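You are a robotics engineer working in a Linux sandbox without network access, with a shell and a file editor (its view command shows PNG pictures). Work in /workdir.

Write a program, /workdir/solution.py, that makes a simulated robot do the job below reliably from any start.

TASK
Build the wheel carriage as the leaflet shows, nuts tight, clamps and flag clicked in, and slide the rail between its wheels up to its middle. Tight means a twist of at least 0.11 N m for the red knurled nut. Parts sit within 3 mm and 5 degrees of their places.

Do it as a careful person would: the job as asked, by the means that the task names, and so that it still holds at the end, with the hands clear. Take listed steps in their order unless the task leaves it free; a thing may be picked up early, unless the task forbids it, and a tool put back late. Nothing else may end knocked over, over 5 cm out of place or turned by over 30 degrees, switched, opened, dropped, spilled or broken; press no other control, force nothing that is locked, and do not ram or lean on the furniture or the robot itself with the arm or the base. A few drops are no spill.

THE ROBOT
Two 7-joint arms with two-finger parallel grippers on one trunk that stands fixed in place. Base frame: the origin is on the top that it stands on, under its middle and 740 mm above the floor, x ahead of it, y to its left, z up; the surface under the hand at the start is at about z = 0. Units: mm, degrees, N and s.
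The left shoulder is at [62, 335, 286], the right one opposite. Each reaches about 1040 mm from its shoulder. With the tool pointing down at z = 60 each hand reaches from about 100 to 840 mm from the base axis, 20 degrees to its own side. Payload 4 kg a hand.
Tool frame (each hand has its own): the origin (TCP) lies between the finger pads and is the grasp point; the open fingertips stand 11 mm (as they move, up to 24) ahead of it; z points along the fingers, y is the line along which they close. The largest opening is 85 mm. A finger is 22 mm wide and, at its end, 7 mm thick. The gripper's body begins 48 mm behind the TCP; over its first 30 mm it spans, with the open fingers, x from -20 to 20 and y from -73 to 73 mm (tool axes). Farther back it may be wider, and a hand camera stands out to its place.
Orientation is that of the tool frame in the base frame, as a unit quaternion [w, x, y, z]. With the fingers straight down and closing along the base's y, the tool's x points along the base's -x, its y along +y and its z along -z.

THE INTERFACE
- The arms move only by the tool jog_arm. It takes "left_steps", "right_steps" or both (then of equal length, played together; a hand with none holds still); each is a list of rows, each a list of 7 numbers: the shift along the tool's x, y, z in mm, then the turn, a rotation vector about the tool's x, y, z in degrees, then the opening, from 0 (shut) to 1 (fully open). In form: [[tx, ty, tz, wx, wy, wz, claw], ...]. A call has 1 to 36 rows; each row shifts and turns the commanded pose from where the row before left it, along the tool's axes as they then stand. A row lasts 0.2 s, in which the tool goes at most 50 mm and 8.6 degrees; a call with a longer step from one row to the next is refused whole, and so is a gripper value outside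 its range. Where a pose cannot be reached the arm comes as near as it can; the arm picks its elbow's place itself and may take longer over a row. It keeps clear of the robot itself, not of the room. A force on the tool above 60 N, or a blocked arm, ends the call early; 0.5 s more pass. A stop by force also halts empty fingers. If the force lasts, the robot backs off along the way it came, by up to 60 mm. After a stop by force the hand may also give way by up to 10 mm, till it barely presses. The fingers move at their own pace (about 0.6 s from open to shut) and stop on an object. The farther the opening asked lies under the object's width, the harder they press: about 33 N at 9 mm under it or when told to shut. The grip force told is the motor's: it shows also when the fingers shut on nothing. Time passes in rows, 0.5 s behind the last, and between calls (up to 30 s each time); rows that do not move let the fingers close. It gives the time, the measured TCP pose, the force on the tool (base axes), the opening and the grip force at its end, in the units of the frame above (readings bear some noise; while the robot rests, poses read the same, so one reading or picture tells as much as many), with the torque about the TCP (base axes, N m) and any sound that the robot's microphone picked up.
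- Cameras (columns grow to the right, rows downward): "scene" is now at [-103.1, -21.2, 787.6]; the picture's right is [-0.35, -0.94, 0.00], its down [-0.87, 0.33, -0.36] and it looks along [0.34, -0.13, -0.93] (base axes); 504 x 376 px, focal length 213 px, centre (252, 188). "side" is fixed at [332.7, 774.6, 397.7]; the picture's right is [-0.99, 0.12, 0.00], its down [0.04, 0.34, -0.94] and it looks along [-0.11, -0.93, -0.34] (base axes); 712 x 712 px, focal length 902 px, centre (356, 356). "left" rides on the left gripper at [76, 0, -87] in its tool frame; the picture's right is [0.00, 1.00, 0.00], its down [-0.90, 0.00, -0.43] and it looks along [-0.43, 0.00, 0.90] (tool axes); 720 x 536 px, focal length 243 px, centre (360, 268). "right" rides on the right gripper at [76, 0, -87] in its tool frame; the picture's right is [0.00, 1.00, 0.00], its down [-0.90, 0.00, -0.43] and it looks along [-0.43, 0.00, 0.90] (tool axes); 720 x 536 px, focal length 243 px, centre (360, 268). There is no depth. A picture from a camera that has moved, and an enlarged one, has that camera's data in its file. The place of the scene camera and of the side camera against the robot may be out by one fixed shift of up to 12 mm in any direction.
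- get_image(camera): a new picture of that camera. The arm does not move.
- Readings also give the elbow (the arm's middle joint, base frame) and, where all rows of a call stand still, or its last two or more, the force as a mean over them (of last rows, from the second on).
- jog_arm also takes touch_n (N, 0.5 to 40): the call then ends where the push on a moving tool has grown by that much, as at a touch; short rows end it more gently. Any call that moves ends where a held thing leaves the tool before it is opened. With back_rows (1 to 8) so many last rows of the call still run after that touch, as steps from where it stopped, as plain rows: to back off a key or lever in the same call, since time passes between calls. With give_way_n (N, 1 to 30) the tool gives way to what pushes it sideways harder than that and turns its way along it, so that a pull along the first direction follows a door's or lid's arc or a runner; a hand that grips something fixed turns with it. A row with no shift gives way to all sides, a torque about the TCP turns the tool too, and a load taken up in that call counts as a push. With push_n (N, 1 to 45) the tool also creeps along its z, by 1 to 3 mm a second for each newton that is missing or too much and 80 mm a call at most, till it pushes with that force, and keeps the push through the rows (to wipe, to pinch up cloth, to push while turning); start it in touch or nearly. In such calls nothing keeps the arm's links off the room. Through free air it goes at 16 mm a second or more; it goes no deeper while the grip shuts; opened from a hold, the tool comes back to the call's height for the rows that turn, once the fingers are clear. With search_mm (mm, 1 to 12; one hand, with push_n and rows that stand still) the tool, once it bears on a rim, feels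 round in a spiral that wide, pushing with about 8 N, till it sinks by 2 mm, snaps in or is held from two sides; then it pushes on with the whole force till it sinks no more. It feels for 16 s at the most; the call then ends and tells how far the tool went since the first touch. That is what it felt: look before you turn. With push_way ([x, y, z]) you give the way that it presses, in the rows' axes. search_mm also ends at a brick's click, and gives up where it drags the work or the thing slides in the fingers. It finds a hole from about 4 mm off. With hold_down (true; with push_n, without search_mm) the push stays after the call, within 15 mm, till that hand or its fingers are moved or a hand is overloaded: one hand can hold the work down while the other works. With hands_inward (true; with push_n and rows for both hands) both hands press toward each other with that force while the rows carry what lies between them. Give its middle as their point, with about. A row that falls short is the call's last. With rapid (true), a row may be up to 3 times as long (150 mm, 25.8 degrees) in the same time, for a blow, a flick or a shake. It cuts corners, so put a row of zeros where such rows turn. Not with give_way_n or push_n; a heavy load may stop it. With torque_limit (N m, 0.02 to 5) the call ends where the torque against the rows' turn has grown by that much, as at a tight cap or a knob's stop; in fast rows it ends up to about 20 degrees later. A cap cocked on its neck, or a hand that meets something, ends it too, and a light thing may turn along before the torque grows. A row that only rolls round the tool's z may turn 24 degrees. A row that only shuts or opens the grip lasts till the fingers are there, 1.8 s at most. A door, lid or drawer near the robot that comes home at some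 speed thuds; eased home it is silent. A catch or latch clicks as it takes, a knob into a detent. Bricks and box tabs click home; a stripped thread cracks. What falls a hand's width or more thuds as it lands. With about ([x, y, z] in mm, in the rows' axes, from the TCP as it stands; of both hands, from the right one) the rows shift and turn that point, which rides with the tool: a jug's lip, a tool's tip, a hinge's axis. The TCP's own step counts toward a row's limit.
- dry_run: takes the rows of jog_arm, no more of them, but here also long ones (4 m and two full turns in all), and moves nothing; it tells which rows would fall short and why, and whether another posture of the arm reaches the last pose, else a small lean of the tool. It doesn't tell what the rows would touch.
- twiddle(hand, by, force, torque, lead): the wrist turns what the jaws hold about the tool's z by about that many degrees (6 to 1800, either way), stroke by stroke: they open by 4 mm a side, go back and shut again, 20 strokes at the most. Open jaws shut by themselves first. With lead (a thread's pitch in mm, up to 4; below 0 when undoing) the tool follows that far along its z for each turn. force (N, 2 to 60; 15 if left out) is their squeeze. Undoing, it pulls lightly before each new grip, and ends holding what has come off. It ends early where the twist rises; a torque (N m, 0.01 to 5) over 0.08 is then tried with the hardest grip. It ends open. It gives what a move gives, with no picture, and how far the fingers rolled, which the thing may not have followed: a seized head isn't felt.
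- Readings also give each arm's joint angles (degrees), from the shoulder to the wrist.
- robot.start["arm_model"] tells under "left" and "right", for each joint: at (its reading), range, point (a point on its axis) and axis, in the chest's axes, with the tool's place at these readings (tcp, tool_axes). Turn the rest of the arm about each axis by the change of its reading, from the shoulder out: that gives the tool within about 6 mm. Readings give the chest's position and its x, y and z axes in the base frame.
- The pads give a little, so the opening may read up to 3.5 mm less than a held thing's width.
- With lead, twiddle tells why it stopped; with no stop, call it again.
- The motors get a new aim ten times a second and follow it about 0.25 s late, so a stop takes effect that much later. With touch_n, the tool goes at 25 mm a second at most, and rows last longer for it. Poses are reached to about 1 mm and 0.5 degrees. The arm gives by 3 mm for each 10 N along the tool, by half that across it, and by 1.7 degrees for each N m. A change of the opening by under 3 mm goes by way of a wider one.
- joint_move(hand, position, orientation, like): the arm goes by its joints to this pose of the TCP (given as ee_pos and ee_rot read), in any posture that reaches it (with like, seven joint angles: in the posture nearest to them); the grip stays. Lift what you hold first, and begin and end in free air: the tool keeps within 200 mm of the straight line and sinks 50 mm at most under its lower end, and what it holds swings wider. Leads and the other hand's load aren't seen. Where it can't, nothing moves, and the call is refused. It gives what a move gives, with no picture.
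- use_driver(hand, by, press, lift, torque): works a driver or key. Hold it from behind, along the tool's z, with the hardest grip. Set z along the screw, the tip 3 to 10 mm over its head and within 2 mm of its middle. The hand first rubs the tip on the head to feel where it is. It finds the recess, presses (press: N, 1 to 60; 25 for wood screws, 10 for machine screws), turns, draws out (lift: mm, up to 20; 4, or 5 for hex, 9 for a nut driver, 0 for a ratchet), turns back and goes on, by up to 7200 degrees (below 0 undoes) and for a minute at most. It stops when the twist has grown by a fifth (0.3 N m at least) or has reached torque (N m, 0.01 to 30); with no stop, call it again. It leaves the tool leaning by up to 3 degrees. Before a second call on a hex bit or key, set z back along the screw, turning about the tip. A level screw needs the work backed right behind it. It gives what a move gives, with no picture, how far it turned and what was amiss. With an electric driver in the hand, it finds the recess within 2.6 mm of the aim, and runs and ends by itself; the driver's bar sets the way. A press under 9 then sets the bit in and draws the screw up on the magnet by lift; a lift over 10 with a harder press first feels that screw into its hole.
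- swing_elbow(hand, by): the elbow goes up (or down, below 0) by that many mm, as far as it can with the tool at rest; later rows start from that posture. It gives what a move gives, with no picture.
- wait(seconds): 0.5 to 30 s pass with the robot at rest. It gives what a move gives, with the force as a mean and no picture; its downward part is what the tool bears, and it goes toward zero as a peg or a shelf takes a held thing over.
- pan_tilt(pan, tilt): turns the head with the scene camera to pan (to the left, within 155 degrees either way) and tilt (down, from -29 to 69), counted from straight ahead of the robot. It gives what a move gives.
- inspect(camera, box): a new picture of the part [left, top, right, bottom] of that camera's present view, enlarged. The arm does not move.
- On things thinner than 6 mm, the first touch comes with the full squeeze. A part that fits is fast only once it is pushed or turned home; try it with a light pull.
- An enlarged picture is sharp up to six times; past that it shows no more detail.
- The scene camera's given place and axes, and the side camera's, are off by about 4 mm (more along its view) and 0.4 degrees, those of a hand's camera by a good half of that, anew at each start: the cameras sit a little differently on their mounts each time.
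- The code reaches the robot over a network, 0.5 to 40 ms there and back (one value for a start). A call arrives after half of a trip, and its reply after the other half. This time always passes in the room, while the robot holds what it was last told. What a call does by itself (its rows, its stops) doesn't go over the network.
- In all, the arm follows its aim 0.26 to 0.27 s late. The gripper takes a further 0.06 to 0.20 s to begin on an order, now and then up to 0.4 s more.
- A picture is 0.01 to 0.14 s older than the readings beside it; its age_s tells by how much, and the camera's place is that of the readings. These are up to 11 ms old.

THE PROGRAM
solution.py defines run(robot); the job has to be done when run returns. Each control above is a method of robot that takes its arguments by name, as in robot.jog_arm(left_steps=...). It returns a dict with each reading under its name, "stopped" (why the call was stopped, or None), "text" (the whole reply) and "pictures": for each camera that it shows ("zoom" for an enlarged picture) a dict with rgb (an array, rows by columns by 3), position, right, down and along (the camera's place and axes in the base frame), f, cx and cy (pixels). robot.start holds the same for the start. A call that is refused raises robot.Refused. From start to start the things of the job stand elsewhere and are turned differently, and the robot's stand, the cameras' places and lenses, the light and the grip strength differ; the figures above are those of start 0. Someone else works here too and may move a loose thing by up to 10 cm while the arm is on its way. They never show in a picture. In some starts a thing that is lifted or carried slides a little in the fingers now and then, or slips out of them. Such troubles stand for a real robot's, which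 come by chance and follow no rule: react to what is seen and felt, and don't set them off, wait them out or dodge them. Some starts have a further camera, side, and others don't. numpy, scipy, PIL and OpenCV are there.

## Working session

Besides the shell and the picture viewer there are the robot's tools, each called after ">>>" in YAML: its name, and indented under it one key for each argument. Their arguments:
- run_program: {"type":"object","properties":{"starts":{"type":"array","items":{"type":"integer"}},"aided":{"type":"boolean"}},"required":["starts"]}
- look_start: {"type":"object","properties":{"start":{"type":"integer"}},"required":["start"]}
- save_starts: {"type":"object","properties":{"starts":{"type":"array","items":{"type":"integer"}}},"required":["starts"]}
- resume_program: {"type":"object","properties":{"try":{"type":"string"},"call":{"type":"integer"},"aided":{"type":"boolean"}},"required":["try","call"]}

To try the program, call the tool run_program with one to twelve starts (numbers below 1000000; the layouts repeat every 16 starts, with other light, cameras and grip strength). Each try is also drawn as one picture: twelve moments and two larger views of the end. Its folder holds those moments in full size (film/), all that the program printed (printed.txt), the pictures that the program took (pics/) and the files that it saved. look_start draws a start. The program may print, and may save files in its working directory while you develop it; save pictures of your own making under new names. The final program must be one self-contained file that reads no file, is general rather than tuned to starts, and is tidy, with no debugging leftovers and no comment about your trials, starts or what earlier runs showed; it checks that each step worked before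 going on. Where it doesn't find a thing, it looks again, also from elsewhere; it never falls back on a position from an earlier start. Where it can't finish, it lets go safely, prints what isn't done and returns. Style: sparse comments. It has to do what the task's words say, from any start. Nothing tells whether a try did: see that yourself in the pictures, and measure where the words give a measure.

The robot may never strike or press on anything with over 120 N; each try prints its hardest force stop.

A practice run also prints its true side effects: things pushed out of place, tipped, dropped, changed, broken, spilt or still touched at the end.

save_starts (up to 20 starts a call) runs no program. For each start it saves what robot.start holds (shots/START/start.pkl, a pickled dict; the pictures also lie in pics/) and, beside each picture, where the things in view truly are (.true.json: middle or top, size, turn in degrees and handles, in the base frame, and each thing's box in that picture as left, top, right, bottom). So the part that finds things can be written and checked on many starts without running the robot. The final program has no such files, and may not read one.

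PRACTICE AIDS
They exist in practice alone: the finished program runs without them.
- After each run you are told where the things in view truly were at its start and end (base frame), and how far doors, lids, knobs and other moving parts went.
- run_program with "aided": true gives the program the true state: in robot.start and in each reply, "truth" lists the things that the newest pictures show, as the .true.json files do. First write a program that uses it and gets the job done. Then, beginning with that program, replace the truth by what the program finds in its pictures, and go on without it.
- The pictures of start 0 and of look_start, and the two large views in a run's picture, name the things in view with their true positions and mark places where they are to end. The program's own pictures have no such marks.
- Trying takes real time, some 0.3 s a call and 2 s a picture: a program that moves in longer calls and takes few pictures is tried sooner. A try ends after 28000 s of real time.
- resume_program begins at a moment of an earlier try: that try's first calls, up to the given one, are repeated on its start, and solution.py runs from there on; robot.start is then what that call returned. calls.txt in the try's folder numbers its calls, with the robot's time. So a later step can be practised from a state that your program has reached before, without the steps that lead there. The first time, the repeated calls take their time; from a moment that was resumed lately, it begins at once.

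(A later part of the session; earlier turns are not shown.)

```bash
cd /workdir; ls; cat mk.sh; ls dev runs; wc -l dev/p*
```

```text
dev
log.txt
mk.sh
mont.py
pics
runs
shots
solution.py
start0
v
#!/bin/bash
cd /workdir; cat dev/p[0-9]_*.py "$@" > solution.py; python3 -c "import ast;ast.parse(open('solution.py').read())"
dev:
armz.py
base0.py
dbg.py
ed.py
fake.py
fit0.py
h.py
log.py
m1.py
m2.py
mkres.py
once.py
only_rings.py
p1_core.py
p2_arm.py
p3_room.py
p4_things.py
p5_cell.py
p6_handling.py
p7_build.py
resume.py
st.py
t9.py
t_c.py
t_cal.py
t_cal2.py
t_f.py
t_g.py
t_ik.py
t_loc.py
t_m.py
t_n.py
t_open.py
t_plan.py
t_scan.py
t_scene.py
t_see.py
t_spot.py
t_v.py
t_zoom.py
tools.py
trace.py
x0.py
x1.py
x2.py
x3.py
x4.py
x5.py
x6.py

runs:
002_start1
003_start0
004_start0
005_start0
006_start0
007_start0
008_start0
009_start0
010_start0
011_start0
012_start0
013_start0
014_start1
014_start2
014_start3
014_start4
014_start5
014_start6
015_start0
016_start0
017_start0
017_start1
017_start15
017_start9
018_start10
018_start11
018_start12
018_start14
018_start15
018_start4
018_start5
018_start9
019_start17
019_start21
019_start25
019_start28
020_start33
020_start41
020_start43
020_start44
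021_start43
022_start43
  305 dev/p1_core.py
  235 dev/p2_arm.py
   92 dev/p3_room.py
  233 dev/p4_things.py
  230 dev/p5_cell.py
  302 dev/p6_handling.py
  285 dev/p7_build.py
 1682 total
```

```bash
cd /workdir; cat dev/p1* dev/p2*
```

```text
"""Builds the wheel carriage shown on the leaflet and slides the rail in.

Poses are 4x4 matrices in the base frame. Lengths are in mm, angles in degrees.
"""
import collections
import contextlib
import functools
import itertools

import cv2
import numpy as np
from scipy.ndimage import gaussian_filter1d, map_coordinates
from scipy.optimize import least_squares
from scipy.spatial.transform import Rotation


class Trouble(Exception):
    """A step went wrong; it may be tried again."""


# ---------------------------------------------------------------- geometry

UP = np.array([0.0, 0.0, 1.0])
inv = np.linalg.inv
norm = np.linalg.norm


def unit(v):
    return np.asarray(v, float) / max(norm(v), 1e-9)


def wrap(angle, period=360.0):
    return (angle + period / 2) % period - period / 2


def bearing(v):
    return np.degrees(np.arctan2(v[1], v[0]))


def heading(angle):
    return np.array([np.cos(np.radians(angle)), np.sin(np.radians(angle)), 0.0])


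def angle_between(a, b):
    return np.degrees(np.arccos(np.clip(unit(a) @ unit(b), -1, 1)))


def shift(x=0.0, y=0.0, z=0.0):
    T = np.eye(4)
    T[:3, 3] = x, y, z
    return T


def turn(x=0.0, y=0.0, z=0.0):
    T = np.eye(4)
    T[:3, :3] = cv2.Rodrigues(np.radians(np.array([x, y, z], float)))[0]
    return T


def rotvec(T):
    return np.degrees(Rotation.from_matrix(T[:3, :3]).as_rotvec())


def level(x, y, z, yaw):
    return shift(x, y, z) @ turn(z=yaw)


def moved(T, points):
    return np.asarray(points, float) @ T[:3, :3].T + T[:3, 3]


def at(T, position):
    T = T.copy()
    T[:3, 3] = position
    return T


def raised(T, by):
    return shift(z=by) @ T


def swing_to(a, b):
    """The least turn that takes direction a to direction b."""
    axis = np.cross(a, b)
    if norm(axis) < 1e-6:
        axis = np.cross(a, [0.6, 0.8, 0.0])
    return turn(*unit(axis) * angle_between(a, b))


def downward(position, yaw, lean=0.0):
    """Tool pointing down, its camera towards yaw; a lean above 0 tips the wrist to the camera's side."""
    return level(*position, yaw) @ turn(y=lean) @ turn(x=180)


def disc(radius, z, corners=32, centre=(0, 0), phase=0.0):
    a = np.radians(phase) + np.arange(corners) * 2 * np.pi / corners
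    return np.stack([centre[0] + radius * np.cos(a), centre[1] + radius * np.sin(a), np.full(corners, float(z))], 1)


def oblong(length, width, z, radius=0.0, centre=(0, 0)):
    points = []
    for k, (sx, sy) in enumerate([(1, 1), (-1, 1), (-1, -1), (1, -1)]):
        middle = np.array([centre[0] + sx * (length / 2 - radius), centre[1] + sy * (width / 2 - radius), z])
        points += [middle + radius * heading(90 * k + a) for a in np.linspace(0, 90, 4 if radius else 1)]
    return np.array(points)


def block(length, width, low, high, radius=0.0, centre=(0, 0)):
    return np.vstack([oblong(length, width, z, radius, centre) for z in (low, high)])


def lathe(*profile, **options):
    return np.vstack([disc(radius, z, **options) for radius, z in profile])


# ---------------------------------------------------------------- pictures

MOUNT = shift(75.7, 0, -87.2) @ turn(y=-25.5) @ turn(z=90)
HAND_PICTURE, HAND_FOCUS = np.array([720, 536]), 243.4


class View:
    """A picture and its camera; error is how the camera really sits on its mount."""

    def __init__(self, picture, error=None):
        self.rgb, self.f = picture["rgb"], picture["f"]
        self.centre = np.array([picture["cx"], picture["cy"]], float)
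        u, _, vt = np.linalg.svd(np.stack([picture[k] for k in ("right", "down", "along")], 1))
        self.told = shift(*picture["position"])
        self.told[:3, :3] = u @ vt
        self.tool = self.told @ inv(MOUNT)
        self.covers, self.maps, self.bench = [], {}, None
        self.correct(np.zeros(6) if error is None else error)

    def correct(self, error):
        self.camera = self.told @ shift(*error[:3]) @ turn(*error[3:])
        self.eye = self.camera[:3, 3]

    def project(self, points):
        p = (np.asarray(points, float) - self.eye) @ self.camera[:3, :3]
        return self.centre + self.f * p[..., :2] / np.maximum(p[..., 2:], 1.0)

    def onto(self, pixels, z):
        """Where the rays through these pixels meet the level z."""
        xy = (np.asarray(pixels, float) - self.centre) / self.f
        ray = np.concatenate([xy, np.ones_like(xy[..., :1])], -1) @ self.camera[:3, :3].T
        return self.eye + ray * (z - self.eye[2]) / np.minimum(ray[..., 2:], -1e-3)

    def pixels_per_mm(self, point):
        return self.f / max((point - self.eye) @ self.camera[:3, 2], 1.0)

    def inside(self, pixels, margin=0):
        size = np.array(self.rgb.shape[1::-1])
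        return np.all((pixels > margin) & (pixels < size - margin), -1)

    def cue(self, name):
        """A map that is high on things of the named look."""
        if name not in self.maps:
            r, g, b = np.moveaxis(self.rgb.astype(np.float32) + 6, 2, 0)
            total = r + g + b
            self.maps[name] = {
                "grey": lambda: np.log(b / r),
                "light": lambda: np.log(total),
                "dark": lambda: -np.log(total),
                "blue": lambda: 2 * (b - r) / total,
                "red": lambda: 2 * (r - g) / total,
                "brass": lambda: np.log(g / b),
            }[name]()
        return self.maps[name]

    def hidden(self, covers=()):
        """The pixels that the fingers or these bodies take up."""
        image = np.zeros(self.rgb.shape[:2], np.uint8)
        for cover in [*self.covers, *covers]:
            if ((cover - self.eye) @ self.camera[:3, 2]).max() > 0:
                paint(image, self.project(cover))
        return cv2.dilate(image, np.ones((5, 5))) > 0

    def likeness(self, kind):
        """From 0 to 1, how much each pixel looks like a kind of part."""
        if "tint" not in self.maps:
            self.maps["tint"] = np.moveaxis(tints(cv2.GaussianBlur(self.rgb, (0, 0), 0.9)) - self.bench, 2, 0)
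        if kind not in self.maps:
            self.maps[kind] = np.float32(kind.looks(*self.maps["tint"]) * ~self.hidden())
        return self.maps[kind]

    def flat(self, frame, half, step):
        """Redness, yellowness and lightness on a grid in a frame's level, and where the picture shows it."""
        u, v = np.meshgrid(*(np.arange(-round(h / step), round(h / step) + 1) * step for h in half))
        pixels = self.project(moved(frame, np.stack([u, v, 0 * u], -1))).astype(np.float32) - 0.5
        rgb = cv2.GaussianBlur(self.rgb, (0, 0), max(0.4 * step * self.pixels_per_mm(frame[:3, 3]), 0.5))
        shown = cv2.remap(np.uint8(~self.hidden()), pixels, None, cv2.INTER_NEAREST) > 0
        return tints(cv2.remap(rgb, pixels, None, cv2.INTER_LINEAR)), shown


def paint(image, pixels):
    """Fills the convex hull of the pixels with ones."""
    return cv2.fillConvexPoly(image, np.int32(16 * np.clip(pixels[hull(pixels)] - 0.5, -2e4, 2e4)), 1, shift=4)


def tints(rgb):
    r, g, b = np.moveaxis(np.log(rgb.astype(np.float32) + 6), -1, 0)
    return np.stack([r - g, g - b, (r + g + b) / 3], -1)


def bench_tint(tint):
    """The tint of the bare bench among these."""
    tint = tint.reshape(-1, 3)
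    wood = (abs(tint[:, 0] - 0.25) < 0.25) & (abs(tint[:, 1] - 0.62) < 0.3) & (tint[:, 2] > 3.8)
    return np.median(tint[wood] if wood.any() else tint, 0)


def sample(image, pixels):
    return map_coordinates(image, [pixels[..., 1] - 0.5, pixels[..., 0] - 0.5], order=1, mode="nearest")


def hull(pixels):
    return cv2.convexHull(pixels.astype(np.float32), returnPoints=False).ravel()


def depth_inside(polygon, pixels):
    """How far pixels lie inside a convex polygon."""
    edge = np.roll(polygon, -1, 0) - polygon
    inward = np.stack([-edge[:, 1], edge[:, 0]], 1) / np.maximum(norm(edge, axis=1), 1e-9)[:, None]
    return np.min(pixels @ inward.T - np.sum(polygon * inward, 1), -1)


def outline(view, T, solids, covers=(), spacing=4.0):
    """Points (in the thing's frame) and picture normals along the visible outline of convex solids."""
    seen = [view.project(moved(T, s)) for s in solids]
    corners = [hull(p) for p in seen]
    polygons = [p[c] for p, c in zip(seen, corners)]
    fronts = [p[hull(p)] for p in (view.project(c) for c in [*covers, *view.covers])]
    points, normals = [], []
    for k, (solid, a) in enumerate(zip(solids, corners)):
        b = np.roll(a, -1)
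        edge = seen[k][b] - seen[k][a]
        length = np.maximum(norm(edge, axis=1), 1e-9)
        along = np.r_[0, np.cumsum(length)]
        s = np.arange(spacing / 2, along[-1], max(spacing, along[-1] / 400))
        i = np.searchsorted(along, s) - 1
        t = ((s - along[i]) / length[i])[:, None]
        pixels = seen[k][a[i]] + t * edge[i]
        keep = view.inside(pixels, 3)
        for polygon in polygons[:k] + polygons[k + 1:]:
            keep &= depth_inside(polygon, pixels) < -0.5
        for polygon in fronts:
            keep &= depth_inside(polygon, pixels) < -4
        points.append((solid[a[i]] * (1 - t) + solid[b[i]] * t)[keep])
        normals.append((edge[i, ::-1] * [1, -1] / length[i, None])[keep])
    return np.vstack(points), np.vstack(normals)


def find_edges(view, cue, pixels, normals, reach):
    """The strongest fall of the cue near each pixel, along its normal. Without a cue any change counts."""
    s = np.arange(-reach - 2, reach + 2.01, 0.5)
    across = normals[:, ::-1] * [1, -1]
    where = pixels[:, None, None] + s[:, None, None] * normals[:, None, None] + np.arange(-2, 3)[:, None] * across[:, None, None]

    def fall(name):
        return -2 * gaussian_filter1d(sample(view.cue(name), where).mean(2), 1.8, axis=1, order=1)

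    slope = fall(cue) if cue else np.hypot(fall("light"), fall("grey"))
    k = np.argmax((slope * np.exp(-0.5 * (s / reach) ** 2))[:, 4:-4], 1) + 4
    before, peak, after = (slope[np.arange(len(k)), k + d] for d in (-1, 0, 1))
    offset = np.clip(0.5 * (before - after) / np.minimum(before - 2 * peak + after, -1e-9), -1, 1)
    return pixels + normals * (s[k] + offset / 2)[:, None], peak


def fit_edges(views, shape, pose_of, x, reaches, prior=None, covers=(), adjust=None):
    """Refines x so that the shape, a list of (solids, cue) at pose_of(x), lies on the pictures' edges.

    Gives x and the share of the outline that lies on an edge. Reaches are in mm.
    """
    x = np.array(x, float)
    share = 0.0
    for reach in reaches:
        if adjust:
            adjust(x)
        T, matches, total = pose_of(x), [], 0
        for view in views:
            scale = view.pixels_per_mm(T[:3, 3])
            for solids, cue in shape:
                points, normals = outline(view, T, solids, covers)
                total += len(points)
                if len(points):
                    found, strength = find_edges(view, cue, view.project(moved(T, points)), normals, max(reach * scale, 2.0))
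                    keep = strength > 0.012
                    matches.append((view, points[keep], normals[keep], found[keep], scale))
        if sum(len(m[1]) for m in matches) < 12:
            return x, 0.0

        def misses(v):
            if adjust:
                adjust(v)
            pose = pose_of(v)
            return np.concatenate([np.sum((view.project(moved(pose, p)) - found) * n, 1) / scale
                                   for view, p, n, found, scale in matches])

        for _ in range(3):
            weight = 1 / np.sqrt(1 + (misses(x) / max(0.1, reach / 4)) ** 2)
            x = least_squares(lambda v: np.r_[misses(v) * weight, prior(v) if prior else []], x, max_nfev=4).x
        share = np.sum(abs(misses(x)) < 0.3) / total
    return x, share


# ---------------------------------------------------------------- arms

UPPER_ARM, FOREARM, WRIST = 420.8, 314.4, 309.5
FULL_OPENING = 85.0


def tip_length(opening):
    """How far the fingertips stand ahead of the TCP."""
    return np.interp(opening, [0, 18, 24, 40, 58, 68, 85], [24.3, 24.3, 23.9, 22.6, 19.5, 17.1, 11.0])


def hand_boxes(opening):
    """One half of the hand: x, y and z ranges in the tool frame, and the berth that each box is given."""
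    w, t = opening / 2, tip_length(opening)
    return [((-11, 11), (w, w + 7), (t - 38, t), 0),
            ((-8, 8), (w + 7, w + 13), (t - 38, t - 6), 0),
            ((-14, 14), (w, w + 24), (t - 49, t - 38), 2),
            ((-19, 19), (max(w - 10, 0), min(w + 36, 70)), (-48, t - 49), 2),
            ((-20, 20), (0, min(w + 46, 72)), (-90, -48), 3),
            ((-36, 36), (0, 36), (-140, -90), 4),
            ((-53, -28), (0, 18), (-120, -80), 4),
            ((38, 102), (0, 16), (-125, -83), 4),
            ((0, 92), (0, 42), (-205, -155), 6),
            ((-40, 40), (0, 40), (-350, -140), 10)]


@functools.lru_cache(None)
def hand_shape(opening):
    """Points on the hand's surface in the tool frame, with their berths as a fourth column."""
    points = []
    for *ranges, berth in hand_boxes(opening):
        grid = np.array(list(itertools.product(*(np.linspace(a, b, int((b - a) / (5 + 4 * berth)) + 2) for a, b in ranges))))
        outer = np.isclose(grid[:, :, None], ranges).any((1, 2)) & (grid[:, 1] > 0)
        points.append(np.c_[grid[outer], np.full(outer.sum(), berth)])
    half = np.vstack(points)
    return np.vstack([half, half * [1, -1, 1, 1]])


def swing_and_yaw(T):
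    swing = swing_to(-UP, T[:3, 2])
    return rotvec(swing), bearing(swing[:3, :3].T @ T[:3, 0])


class Arm:
    def __init__(self, robot, side):
        self.robot, self.side = robot, side
        self.sign = 1 if side == "left" else -1
        self.model = {key: np.array(value) for key, value in robot.start["arm_model"][side].items()}
        self.chest = shift(*robot.start["chest position"])
        self.shoulder = moved(self.chest, [*self.model["point"][0, :2], self.model["point"][1, 2]])
        self.camera_error = np.zeros(6)
        self.bench = self.carriage = None
        self.parked = False
        self.opening = FULL_OPENING
        self.note(robot.start)
        self.lose_aim()

    def note(self, reply):
        self.reply = reply
        w, x, y, z = reply[self.side + "_ee_rot"]
        self.pose = shift(*reply[self.side + "_ee_pos"]) @ turn(*np.degrees(Rotation.from_quat([x, y, z, w]).as_rotvec()))
        self.force = np.array(reply[self.side + "_ft_force"])
        self.torque = np.array(reply[self.side + "_torque"])
        self.width = reply[self.side + "_grip_width"]
        self.joints = np.array(reply[self.side + "_joint angles"])
        return reply

    def lose_aim(self):
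        """The commanded pose is known only from the readings; doubt is its variance in x, y, z and turn."""
        self.aim, self.doubt = self.pose, np.full(4, 4.0)

    def reach(self, T):
        return T[:3, 3] - WRIST * T[:3, 2] - self.shoulder

    def posture(self, T):
        """Joint angles with the elbow up, and how far (mm or degrees) they keep from their limits."""
        reach = self.reach(T)
        distance, azimuth = norm(reach), bearing(reach)
        elbow = np.arccos(np.clip((distance ** 2 - UPPER_ARM ** 2 - FOREARM ** 2) / (2 * UPPER_ARM * FOREARM), -1, 1))
        lift = np.degrees(np.arctan2(norm(reach[:2]), reach[2]) - np.arctan2(FOREARM * np.sin(elbow), UPPER_ARM + FOREARM * np.cos(elbow)))
        W = (turn(z=azimuth) @ turn(y=lift + np.degrees(elbow))).T @ T @ turn(z=180)
        j5, j6, j7 = bearing(W[:2, 2]), angle_between(W[:3, 2], UP), bearing([-W[2, 0], W[2, 1]])
        if abs(j5) > 120:
            j5, j6, j7 = wrap(j5 + 180), -j6, wrap(j7 + 180)
        joints = np.array([-self.sign * azimuth, lift, 0.0, np.degrees(elbow), self.sign * j5, j6, self.sign * j7])
        return joints, min(distance - 246, 725 - distance, 113 - abs(j6), 165 - abs(j7))

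    def chain(self, joints):
        """A point on each joint's axis, the axes, and the tool's pose."""
        T, points, axes = self.chest, [], []
        for point, axis, angle in zip(self.model["point"], self.model["axis"], joints - self.model["at"]):
            points.append(moved(T, point))
            axes.append(T[:3, :3] @ axis)
            step = turn(*axis * angle)
            T = T @ at(step, point - step[:3, :3] @ point)
        tool = shift(*self.model["tcp"])
        tool[:3, :3] = self.model["tool_axes"].T
        return np.array(points), np.array(axes), T @ tool

    def track(self, joints, goal):
        """The joint angles after a row to goal; the arm gets there with the least motion of its joints."""
        for _ in range(2):
            points, axes, T = self.chain(joints)
            jacobian = np.vstack([np.cross(axes, T[:3, 3] - points).T / 1000, axes.T])
            miss = np.r_[np.degrees(goal[:3, 3] - T[:3, 3]) / 1000, rotvec(goal @ inv(T))]
            joints = joints + jacobian.T @ np.linalg.solve(jacobian @ jacobian.T + 1e-5 * np.eye(6), miss)
        return joints

    def leeway(self, joints):
        low, high = self.model["range"].T
        return np.minimum(joints - low, high - joints).min()

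    def links(self, joints):
        """The upper arm and the forearm as points with berths."""
        points = self.chain(joints)[0]
        line = np.vstack([np.linspace(points[1], points[3], 5)[1:], np.linspace(points[3], points[5], 4)[1:]])
        return np.c_[line, np.full(len(line), 55)]

    def swing_elbow(self):
        self.note(self.robot.swing_elbow(hand=self.side, by=200))

    def within_reach(self, T):
        """The pose, shifted on its level till the wrist is neither too near the shoulder nor too far."""
        reach = self.reach(T)
        near, far = (np.sqrt(max(d ** 2 - reach[2] ** 2, 0)) for d in (250, 722))
        radius = norm(reach[:2])
        return shift(*heading(bearing(reach)) * (np.clip(radius, max(near, 150), max(far, 150)) - radius)) @ T

    def rows(self, poses):
        rows, last = [], self.aim
        for T in poses:
            step = inv(last) @ T
            rows.append([float(v) for v in (*step[:3, 3], *rotvec(step), np.clip(self.opening / FULL_OPENING, 0, 1))])
            last = T
        return {self.side + "_steps": rows}

    def can_follow(self, poses):
        some = poses[::-(len(poses) // 36 + 1)][::-1]
        return "would fall short" not in self.robot.dry_run(**self.rows(some))["text"]

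    def follow(self, poses, still=0, **options):
        """Plays one row a pose, then some still rows. Gives the reason of a stop, or None."""
        poses = list(poses) or [self.aim]
        poses += [poses[-1]] * still
        for k in range(0, len(poses), 36):
            part, start = poses[k:k + 36], self.aim
            self.note(self.robot.jog_arm(**self.rows(part), **options))
            stopped = self.reply["stopped"] or ("out of reach" if "out of reach" in self.reply["text"] else None)
            self.aim = part[-1]
            if stopped and "row's line" in stopped:
                way = unit(part[-1][:3, 3] - start[:3, 3])
                self.aim = at(self.aim, start[:3, 3] + way * (way @ (self.pose[:3, 3] - start[:3, 3])))
                self.doubt[:3] += way ** 2
            elif stopped or set(options) - {"touch_n"}:
                self.lose_aim()
            if stopped:
                return stopped
        return None

    def steps(self, start, goal, pace=40.0, turning=7.5):
        rotation = rotvec(inv(start) @ goal)
        way = goal[:3, 3] - start[:3, 3]
        n = int(np.ceil(max(norm(way) / pace, norm(rotation) / turning, 1)))
        return [at(start @ turn(*rotation * k / n), start[:3, 3] + way * k / n) for k in range(1, n + 1)]

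    def line(self, goal, pace=30.0, still=0, **options):
        return self.follow(self.steps(self.aim, goal, pace), still, **options)

    def settle(self, noise=0.3):
        """In free air: lets the reading, which has this variance, correct what is believed of the commanded pose."""
        off = np.r_[self.pose[:3, 3] - self.aim[:3, 3], 0]
        twist = rotvec(inv(self.aim) @ self.pose)
        off[3] = 2 * norm(twist)
        self.doubt += 0.03 + 0.5 * (off ** 2 > 12 * noise)
        gain = self.doubt / (self.doubt + noise)
        self.doubt *= 1 - gain
        self.aim = at(self.aim @ turn(*twist * gain[3]), self.aim[:3, 3] + (off * gain)[:3])

    def grip(self, opening, still=1):
        self.opening = opening
        self.follow([self.aim], still)
        return self.width

    def unwind(self):
        """Rolls the hand back from near the end of its last joint."""
        _, axes, T = self.chain(self.joints)
        roll = (np.clip(self.joints[6], -120, 120) - self.joints[6]) * np.sign(axes[6] @ T[:3, 2])
        self.line(self.aim @ turn(z=roll), still=2)
        self.settle()

    def jump(self, T):
        """Goes by the joints to a pose, with the elbow up."""
        x, y, z, w = Rotation.from_matrix(T[:3, :3]).as_quat()
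        try:
            self.note(self.robot.joint_move(hand=self.side, position=T[:3, 3].tolist(), orientation=[w, x, y, z],
                                            like=self.posture(T)[0].tolist()))
        except self.robot.Refused:
            return False
        self.lose_aim()
        if not self.reply["stopped"]:
            self.aim, self.doubt = T, np.full(4, 0.2)
        return not self.reply["stopped"]

    def sweep(self, start, goal, pace=36.0):
        """Poses from start to goal that keep the wrist within reach and the last joint off its stop."""
        (swing_a, yaw_a), (swing_b, yaw_b) = swing_and_yaw(start), swing_and_yaw(goal)
        azimuth_a, azimuth_b = bearing(self.reach(start)), bearing(self.reach(goal))
        turning = wrap(yaw_b - azimuth_b) - wrap(yaw_a - azimuth_a) + wrap(azimuth_b - azimuth_a)
        way = goal[:3, 3] - start[:3, 3]
        n = int(np.ceil(max(norm(way) / pace, (abs(turning) + norm(swing_b - swing_a)) / 7.5, 1)))
        poses = [start]
        for t in np.arange(1, n + 1) / n:
            T = turn(*(swing_a + (swing_b - swing_a) * t)) @ downward([0, 0, 0], yaw_a + turning * t)
            T = at(T, start[:3, 3] + way * t)
            poses += self.steps(poses[-1], self.within_reach(T) if t < 1 else T, 48, 8.4)
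        return poses[1:]

    def picture(self, box=None):
        if box is None:
            view = View(self.robot.get_image(camera=self.side)["pictures"][self.side], self.camera_error)
        else:
            view = View(self.robot.inspect(camera=self.side, box=[int(v) for v in box])["pictures"]["zoom"], self.camera_error)
        for *ranges, _ in hand_boxes(max(self.width, 0))[:5]:
            view.covers += [moved(view.tool, np.array(list(itertools.product(*ranges))) * [1, s, 1]) for s in (1, -1)]
        view.bench = self.bench
        return view

    def look(self, point, span):
        """A picture that is enlarged round a point till it is about span mm high."""
        p = moved(inv(self.pose @ MOUNT @ shift(*self.camera_error[:3])), point)
        scale = HAND_FOCUS / p[2]
        size = HAND_PICTURE / np.clip(HAND_PICTURE[1] / (span * scale), 1.2, 6)
        corner = np.clip(HAND_PICTURE / 2 + p[:2] * scale - size / 2, 0, HAND_PICTURE - size)
        return self.picture([*corner, *(corner + size)])
```

```bash
cd /workdir; cat dev/p3* dev/p4*
```

```text
# ---------------------------------------------------------------- the room

BOLTS = np.array([[0, -20.9], [22, 20.9], [-22, 20.9]])
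BOLT_TIP = 64.0
JIG_BASE = block(123.4, 99.3, 1.8, 5.2, 4)
FAR = 40.0


class Solid:
    """A prism with round corners; its pose is that of the middle of its foot."""

    def __init__(self, pose, length, width, height, radius=0.0, berth=0.0):
        self.inverse, self.height, self.radius, self.berth = inv(pose), height, radius, berth
        self.core = np.array([length, width]) / 2 - radius
        self.corners = moved(pose, block(length, width, 0, height, radius))
        self.low, self.high = self.corners.min(0) - FAR - berth, self.corners.max(0) + FAR + berth

    def gap(self, points, steep=1.0):
        p = moved(self.inverse, points)
        q = abs(p[..., :2]) - self.core
        side = norm(np.maximum(q, 0), axis=-1) + np.minimum(q.max(-1), 0) - self.radius
        return np.maximum(side, steep * (abs(p[..., 2] - self.height / 2) - self.height / 2)) - self.berth


def post(pose, radius, height, berth=0.0):
    return Solid(pose, 2 * radius, 2 * radius, height, radius, berth)


def gaps(solids, poses, shape, steep=1.0):
    """How far a shape stays from the solids and the bench at each pose. Gaps in height count steep times."""
    poses = np.array(poses)
    points = shape[:, :3] @ poses[:, :3, :3].transpose(0, 2, 1) + poses[:, None, :3, 3]
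    gap = points[..., 2] * steep
    low, high = (points - shape[:, 3:]).min(1), (points + shape[:, 3:]).max(1)
    for solid in solids:
        near = np.all((high > solid.low) & (low < solid.high), 1)
        if near.any():
            gap[near] = np.minimum(gap[near], solid.gap(points[near], steep))
    return np.minimum((gap - shape[:, 3]).min(1), FAR)


def trunk(arms):
    """The robot's mast and the columns of its arms."""
    return [post(shift(), 52, 42, 3), post(shift(), 42, 87, 4), Solid(shift(-25, 0, 86), 192, 52, 22, 0, 5),
            post(shift(-10, 0, 106) @ turn(y=-14.7), 18, 330, 15), post(shift(-100, 0, 400), 40, 450, 15),
            *(post(shift(*arm.shoulder[:2]), 52, 350, 12) for arm in arms)]


def stencil(length, width, yaw, step, size):
    return paint(np.zeros((size, size), np.float32), moved(turn(z=yaw), oblong(length, width, 0))[:, :2] / step + size / 2)


def find_jig(view, around, half, step):
    """The jig is a grey oblong with bare bench round it. Its y axis points away from the robot."""
    tint, shown = view.flat(shift(*around, 5), half, step)
    bench = bench_tint(tint[shown])
    grey = np.float32(shown & (tint[..., 1] < 0.5 * bench[1]) & (tint[..., 0] < bench[0]) & (tint[..., 2] < bench[2] - 0.1))
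    wood = np.float32(~shown | (tint[..., 1] > 0.65 * bench[1]) & (tint[..., 2] > bench[2] - 0.7))
    size, best = int(120 / step) * 2 + 1, (0.0, None)
    for yaw in np.arange(-180, 0, step):
        inner = stencil(120, 96, yaw, step, size)
        ring = stencil(160, 136, yaw, step, size) - stencil(126, 102, yaw, step, size)
        score = cv2.filter2D(grey, -1, inner / inner.sum()) * cv2.filter2D(wood, -1, ring / ring.sum())
        _, top, _, cell = cv2.minMaxLoc(score)
        if top > best[0]:
            best = top, level(*(around + (np.array(cell) - np.array(score.shape[::-1]) // 2) * step), 0, yaw)
    return best[1] if best[0] > 0.7 else None


def bench_edge(view, jig, distance, half, length):
    """The middle of a straight edge beyond the jig where the bench gives way to something pale."""
    step, best = 2.0, (0.0, None)
    for yaw in np.arange(-12, 12.1, 0.75):
        frame = jig @ level(0, distance, 0, yaw)
        tint, shown = view.flat(frame, half, step)
        limit = 0.65 * bench_tint(tint[shown])[1]
        pale, wood = np.float32(shown & (tint[..., 1] < limit) & (tint[..., 0] > -0.05)), np.float32(tint[..., 1] >= limit)
        edge = (np.roll(pale, -1, 0) + np.roll(pale, -5, 0)) * (np.roll(wood, 1, 0) + np.roll(wood, 4, 0)) / 4
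        edge[:6] = edge[-6:] = 0
        _, top, _, cell = cv2.minMaxLoc(cv2.blur(edge, (int(length / step), 1), borderType=cv2.BORDER_CONSTANT))
        if top > best[0]:
            best = top, frame @ shift(*(np.array(cell) - np.array(edge.shape[::-1]) // 2) * step)
    return best[1] if best[0] * length > 150 else None


def find_furniture(view, jig):
    """The leaflet on its stand and the wall behind it."""
    foot, wall = bench_edge(view, jig, 230, (440, 90), 420), bench_edge(view, jig, 430, (800, 100), 1600)
    if foot is None or wall is None:
        return None
    return [Solid(foot @ turn(x=-31) @ shift(y=100), 440, 200, 325, 0, 4), Solid(wall @ shift(y=100), 4000, 200, 1500, 0, 10)]

# ---------------------------------------------------------------- the parts

Grip = collections.namedtuple("Grip", "direction width length low high lowest price", defaults=[0.0])


def ramp(x, low, high):
    return np.clip((x - low) / (high - low), 0, 1)


class Kind:
    """A kind of part, in a frame at the middle of its underside.

    solids: convex bodies; cue: what shows their outline; marks: outlines on its faces, as (normal, outlines, cue).
    looks: from a pixel's tint against the bench's to its likeness. period: after what turn it is the same; 0 if round.
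    grips: pairs of faces that the pads may take, with the lowest place of the fingertips.
    tumbles: the other ways in which it can lie.
    """

    def __init__(self, name, count, solids, cue, looks, period, grips, marks=(), tumbles=()):
        self.name, self.count, self.solids, self.cue, self.looks, self.period = name, count, solids, cue, looks, period
        self.grips, self.marks = grips, list(marks)
        corners = np.vstack(solids)
        self.size = np.ptp(corners, axis=0)
        self.middle = self.size[2] / 2 * UP
        self.radius = norm(corners[:, :2], axis=1).max()
        self.ring, self.large = period <= 60, self.radius > 30
        self.skin = np.unique(np.round(np.vstack([corners * [t, 1, 1] for t in (1, 0.7, 0.35, 0)]) / 2), axis=0) * 2
        self.rests = [(self.resting(shift()), period)] + [(self.resting(T), 360) for T in tumbles]

    def bottom(self, pose):
        return moved(pose, np.vstack(self.solids))[:, 2].min()

    def resting(self, T):
        T = T @ shift(*-self.middle)
        return raised(T, -self.bottom(T))

    def copies(self, pose):
        """The poses that look the same."""
        return [pose @ turn(z=angle) for angle in range(0, 360, self.period or 15)]


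def pale(r, y, light):
    return ramp(-y, 0.08, 0.2) * (abs(r) < 0.35)


def ivory(r, y, light):
    """Lighter or warmer than the grey tray."""
    return ramp(y + 0.25 * np.maximum(light + 0.15, 0), -0.35, -0.3) * ramp(-y, 0.09, 0.15) * ramp(light, -0.9, -0.5) * (abs(r) < 0.3)


def blue(r, y, light):
    return ramp(-r, 0.3, 0.45) * ramp(-y, 0.5, 0.6)


def on_both_ends(radius, height, cue):
    return [(UP, [disc(radius, height)], cue), (-UP, [disc(radius, 0)], cue)]


SIDE, END, HEAD = turn(y=90), turn(x=90), turn(x=180)
FLAG_SLOT, CLAMP_SLOTS = (0, 18.56), [(29, -14), (-29, -14)]
SLOTS = [oblong(7.9, 4.2, 6, centre=FLAG_SLOT), *(oblong(5.1, 11.1, 6, centre=c) for c in CLAMP_SLOTS)]
GROOVE = np.array([[-1.6, 10, 11], [1.6, 10, 11], [1.6, 10, 19], [-1.6, 10, 19]])

SPACER = Kind("round spacer", 5, [lathe((5.5, 0), (5.8, 0.3), (5.8, 9.7), (5.5, 10))], "grey", pale, 0,
              [Grip(0, 11.7, 4, 0, 10, 1.2)], on_both_ends(3.2, 10, "dark"), [SIDE])
HEX = Kind("hex spacer", 1, [lathe((6.9, 0), (6.9, 9.7), (6.5, 10), corners=6, phase=30)], "brass",
           lambda r, y, light: ramp(y - r, 0.1, 0.2) * (r < 0.3), 60,
           [Grip(90, 12, 7, 0, 10, 1.2), Grip(0, 13.6, 3, 0, 10, 1.2, 8)], on_both_ends(3.2, 10, "dark"), [SIDE])
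WHEEL = Kind("guide wheel", 3, [lathe((9.7, 0), (12, 2.3), (12, 7.7), (9.7, 10))], "dark",
             lambda r, y, light: np.maximum(ramp(-light, 0.5, 0.8) * (abs(r) < 0.35), pale(r, y, light)), 0,
             [Grip(0, 24, 4, 2, 8, 1.2)], on_both_ends(8, 10, "light"), [SIDE])
NUT = Kind("red knurled nut", 3, [lathe((8.65, 4.5), (8.65, 12)), lathe((5, 0), (5, 4.5))], "red",
           lambda r, y, light: ramp(r, 0.3, 0.5) * (y < -0.1), 0,
           [Grip(0, 18, 4, 4, 12, 2.5)], on_both_ends(3.1, 12, "dark"), [SIDE, HEAD])
CLAMP = Kind("belt clamp", 2, [block(12.6, 20, 6, 20, 0.4), block(4.6, 10.6, 0, 6)], "red",
             lambda r, y, light: ramp(r, 0.25, 0.4) * (y > -0.05), 180,
             [Grip(a, width, length, 6, 20, lowest) for a, width, length in ((0, 20, 13), (90, 13, 20)) for lowest in (9, 13.5)],
             [(UP, [oblong(3.6, 18, 20)], "dark"), *((heading(a), [moved(turn(z=a - 90), GROOVE)], "dark") for a in (90, -90))],
             [SIDE, END, HEAD])
FLAG = Kind("sensor flag", 1, [np.vstack([block(14, 12, 6.7, 16.3, 0.7), block(12.6, 10.6, 6, 17)]), block(12, 2, 17, 30), block(7.4, 3.7, 0, 6)], None, ivory, 180,
            [Grip(0, 12, 14, 6, 17, 8.5), Grip(90, 14, 12, 6, 17, 8.5)], tumbles=[SIDE, END])
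PLATE = Kind("top plate", 1, [block(80, 58, 0, 6, 1)], "blue", blue, 360, [Grip(a, 58, 18, 0, 6, -5) for a in (0, 180)],
             [(UP, [*(disc(3.14, 6, centre=b) for b in BOLTS), *SLOTS], "dark")])
RAIL = Kind("slotted rail", 1, [np.vstack([block(200, 17, 0, 20), block(200, 19.4, 1.5, 18.5)])], "blue", blue, 180, [Grip(0, 20, 18, 0, 20, 2)])
KINDS = [RAIL, PLATE, WHEEL, NUT, CLAMP, HEX, SPACER, FLAG]


class Thing:
    """A loose part. While it is held, hold is the tool's pose in its frame."""

    def __init__(self, kind, pose, score=0.0):
        self.kind, self.pose, self.score, self.hold = kind, pose, score, None

    @property
    def middle(self):
        return moved(self.pose, self.kind.middle)

    @property
    def tilt(self):
        return angle_between(self.pose[:3, 2], UP)

    def meets(self, other):
        return norm((self.middle - other.middle)[:2]) < (40 if self.kind is other.kind and self.kind.large else 11)

    @property
    def bodies(self):
        return [moved(self.pose, solid) for solid in self.kind.solids]

    @property
    def solid(self):
        size = self.kind.size
        return Solid(self.pose, *size, radius=min(size[:2]) / 2 * self.kind.ring, berth=0.5)


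def match(view, kind, near, floors, reach):
    """Scores the ways in which a part could rest within reach of a point. Gives unlike (score, pose), the best first."""
    extent = norm(kind.size)
    per_mm = min(45 / extent + 0.5, view.pixels_per_mm(near))
    shrink = per_mm / view.pixels_per_mm(near)
    half, slack, rim = int(0.8 * extent * per_mm) + 6, int(reach * per_mm) + 1, 2 * int(1.5 * per_mm + 0.5) + 1
    corner = view.project(near) * shrink - half - slack
    window = cv2.warpAffine(cv2.GaussianBlur(view.likeness(kind), (0, 0), 0.4 / shrink),
                            np.c_[shrink * np.eye(2), (shrink - 1) / 2 - corner], (2 * (half + slack),) * 2)
    if kind.ring:
        window = cv2.morphologyEx(window, cv2.MORPH_CLOSE, cv2.getStructuringElement(cv2.MORPH_ELLIPSE, (int(4 * per_mm) * 2 + 1,) * 2))
    found = []
    for floor, (number, (rest, period)) in itertools.product(floors, enumerate(kind.rests)):
        height = floor + moved(rest, kind.middle)[2]
        start = view.onto(view.project(near), height)
        for yaw in np.arange(0, period or 1, min(12, 400 / extent)):
            T = level(*start[:2], floor, yaw) @ rest
            inner = np.zeros((2 * half,) * 2, np.float32)
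            for solid in kind.solids:
                paint(inner, view.project(moved(T, solid)) * shrink - corner - slack)
            ring = cv2.dilate(inner, np.ones((rim, rim))) - inner
            _, score, _, cell = cv2.minMaxLoc(cv2.matchTemplate(window, inner / inner.sum() - 0.7 * ring / ring.sum(), cv2.TM_CCORR))
            there = view.onto(view.project(start) + (np.array(cell) - slack) / shrink, height)
            found.append((score + 0.08 * (number == 0), shift(*there - start) @ T, number, yaw, period or 1))
    best = []
    for one in sorted(found, key=lambda one: -one[0]):
        alike = [other for other in best if other[2] == one[2]]
        if len(alike) < 2 and all(abs(wrap(one[3] - other[3], one[4])) > 40 for other in alike):
            best.append(one)
    return [one[:2] for one in best if one[0] > best[0][0] - 0.2]


def spot(view, kinds, covers, floors):
    """The parts that a picture shows whole. floors(kind, point) gives the levels on which one may rest."""
    hidden, found = view.hidden(covers), []
    hidden[[0, -1]] = hidden[:, [0, -1]] = True
    for kind in kinds:
        mask = np.uint8(view.likeness(kind) > 0.5)
        mask = cv2.morphologyEx(mask, cv2.MORPH_OPEN, np.ones((3, 3) if kind is not FLAG else (5, 5)))
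        mask = cv2.morphologyEx(mask, cv2.MORPH_CLOSE, np.ones((7, 7)))
        for contour in cv2.findContours(mask, cv2.RETR_EXTERNAL, cv2.CHAIN_APPROX_NONE)[0]:
            rim = contour[:, 0]
            near = np.r_[cv2.minAreaRect(np.float32(view.onto(rim + 0.5, kind.middle[2])[:, :2]))[0], kind.middle[2]]
            area = cv2.contourArea(contour) / view.pixels_per_mm(near) ** 2 / np.prod(np.sort(kind.size)[1:])
            if 0.2 < area < 3 and hidden[rim[:, 1], rim[:, 0]].mean() < 0.03 and norm(near - view.eye) < 600:
                ways = match(view, kind, near, floors(kind, near), 6)
                score, pose = max(ways, key=lambda way: way[0] + 0.2 * (kind.ring and way[1][2, 2] > 0.9))
                if score > (0.7 if kind.large else 0.55):
                    found.append(Thing(kind, pose, score))
    return found


def refine(views, kind, pose, doubt, axes=None, reaches=(2.5, 1.2, 0.5), covers=()):
    """Fits a part's pose to the pictures. doubt: how far it may be out along and about the given axes."""
    frame = at(shift() if axes is None else axes, moved(pose, kind.middle))
    free, rest = np.flatnonzero(doubt), inv(frame) @ pose

    def pose_of(x):
        step = np.zeros(6)
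        step[free] = x
        return frame @ shift(*step[:3]) @ turn(*step[3:]) @ rest

    shape = [(kind.solids, kind.cue)] + facing(views, kind, pose)
    x, share = fit_edges(views, shape, pose_of, np.zeros(len(free)), reaches, lambda x: 0.4 * x / np.array(doubt)[free], covers)
    return share, pose_of(x)


def refit(view, kind, pose, offsets, doubt, axes):
    """The best of the fits that begin at these offsets along the given axes."""
    fits = [refine([view], kind, shift(*axes[:3, :3] @ offset) @ pose, doubt, axes) for offset in offsets]
    return max(fits, key=lambda fit: fit[0] - 0.01 * norm(fit[1][:3, 3] - pose[:3, 3]))


def facing(views, kind, pose):
    """The marks that all the cameras see."""
    return [(outlines, cue) for normal, outlines, cue in kind.marks
            if all(angle_between(view.eye - pose[:3, 3], pose[:3, :3] @ normal) < 55 for view in views)]


def in_and_round(view, image, pose, solids):
    """The means of a map of the picture inside some bodies and just outside them."""
    inner, shown = np.zeros(image.shape, np.uint8), ~view.hidden()
    for solid in solids:
        paint(inner, view.project(moved(pose, solid)))
    rim = 2 * int(1.5 * view.pixels_per_mm(pose[:3, 3]) + 0.5) + 1
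    outer = cv2.dilate(inner, np.ones((rim, rim))) > inner
    return [image[part & shown].sum() / max((part & shown).sum(), 30) for part in (inner > 0, outer)]


def presence(view, kind, pose):
    """From 0 to 1, how well the picture shows the part at this pose."""
    inside, outside = in_and_round(view, view.likeness(kind), pose, kind.solids)
    return inside - 0.7 * outside


def marked(view, kind, pose):
    """How clearly the part's marks stand out."""
    return max((np.clip(np.subtract(*in_and_round(view, view.cue(cue), pose, outlines)), 0, 0.3)
                for outlines, cue in facing([view], kind, pose)), default=0.0)


def locate(views, kind, near, floors, reach=12):
    """A part near a point, or None. With several views it may lie askew and at any height."""
    def fit(start, tilting):
        spins = kind.period or abs(start[2, 2]) < 0.5
        doubt = [3, 3, 4 * several, 3 * tilting, 3 * tilting, 10 * bool(spins)]
        share, pose = refine(views, kind, start, doubt, reaches=(3 + kind.radius / 30, 2, 1, 0.5))
        score = np.mean([presence(view, kind, pose) + marked(view, kind, pose) for view in views])
        return Thing(kind, pose, score + 0.5 * share + 0.05 * pose[2, 2])

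    several = len(views) > 1
    fits = [(fit(start, several), start) for view in views for score, start in match(view, kind, near, floors, reach) if score > 0.4]
    thing, start = max(fits, key=lambda one: one[0].score, default=(None, None))
    if thing is None or thing.score < (0.95 if kind.ring else 0.7):
        return None
    if several and angle_between(thing.pose[2, :3], start[2, :3]) < 5:
        return fit(shift(*thing.middle) @ swing_to(thing.pose[:3, :3] @ start[2, :3], UP) @ shift(*-thing.middle) @ thing.pose, False)
    return thing
```

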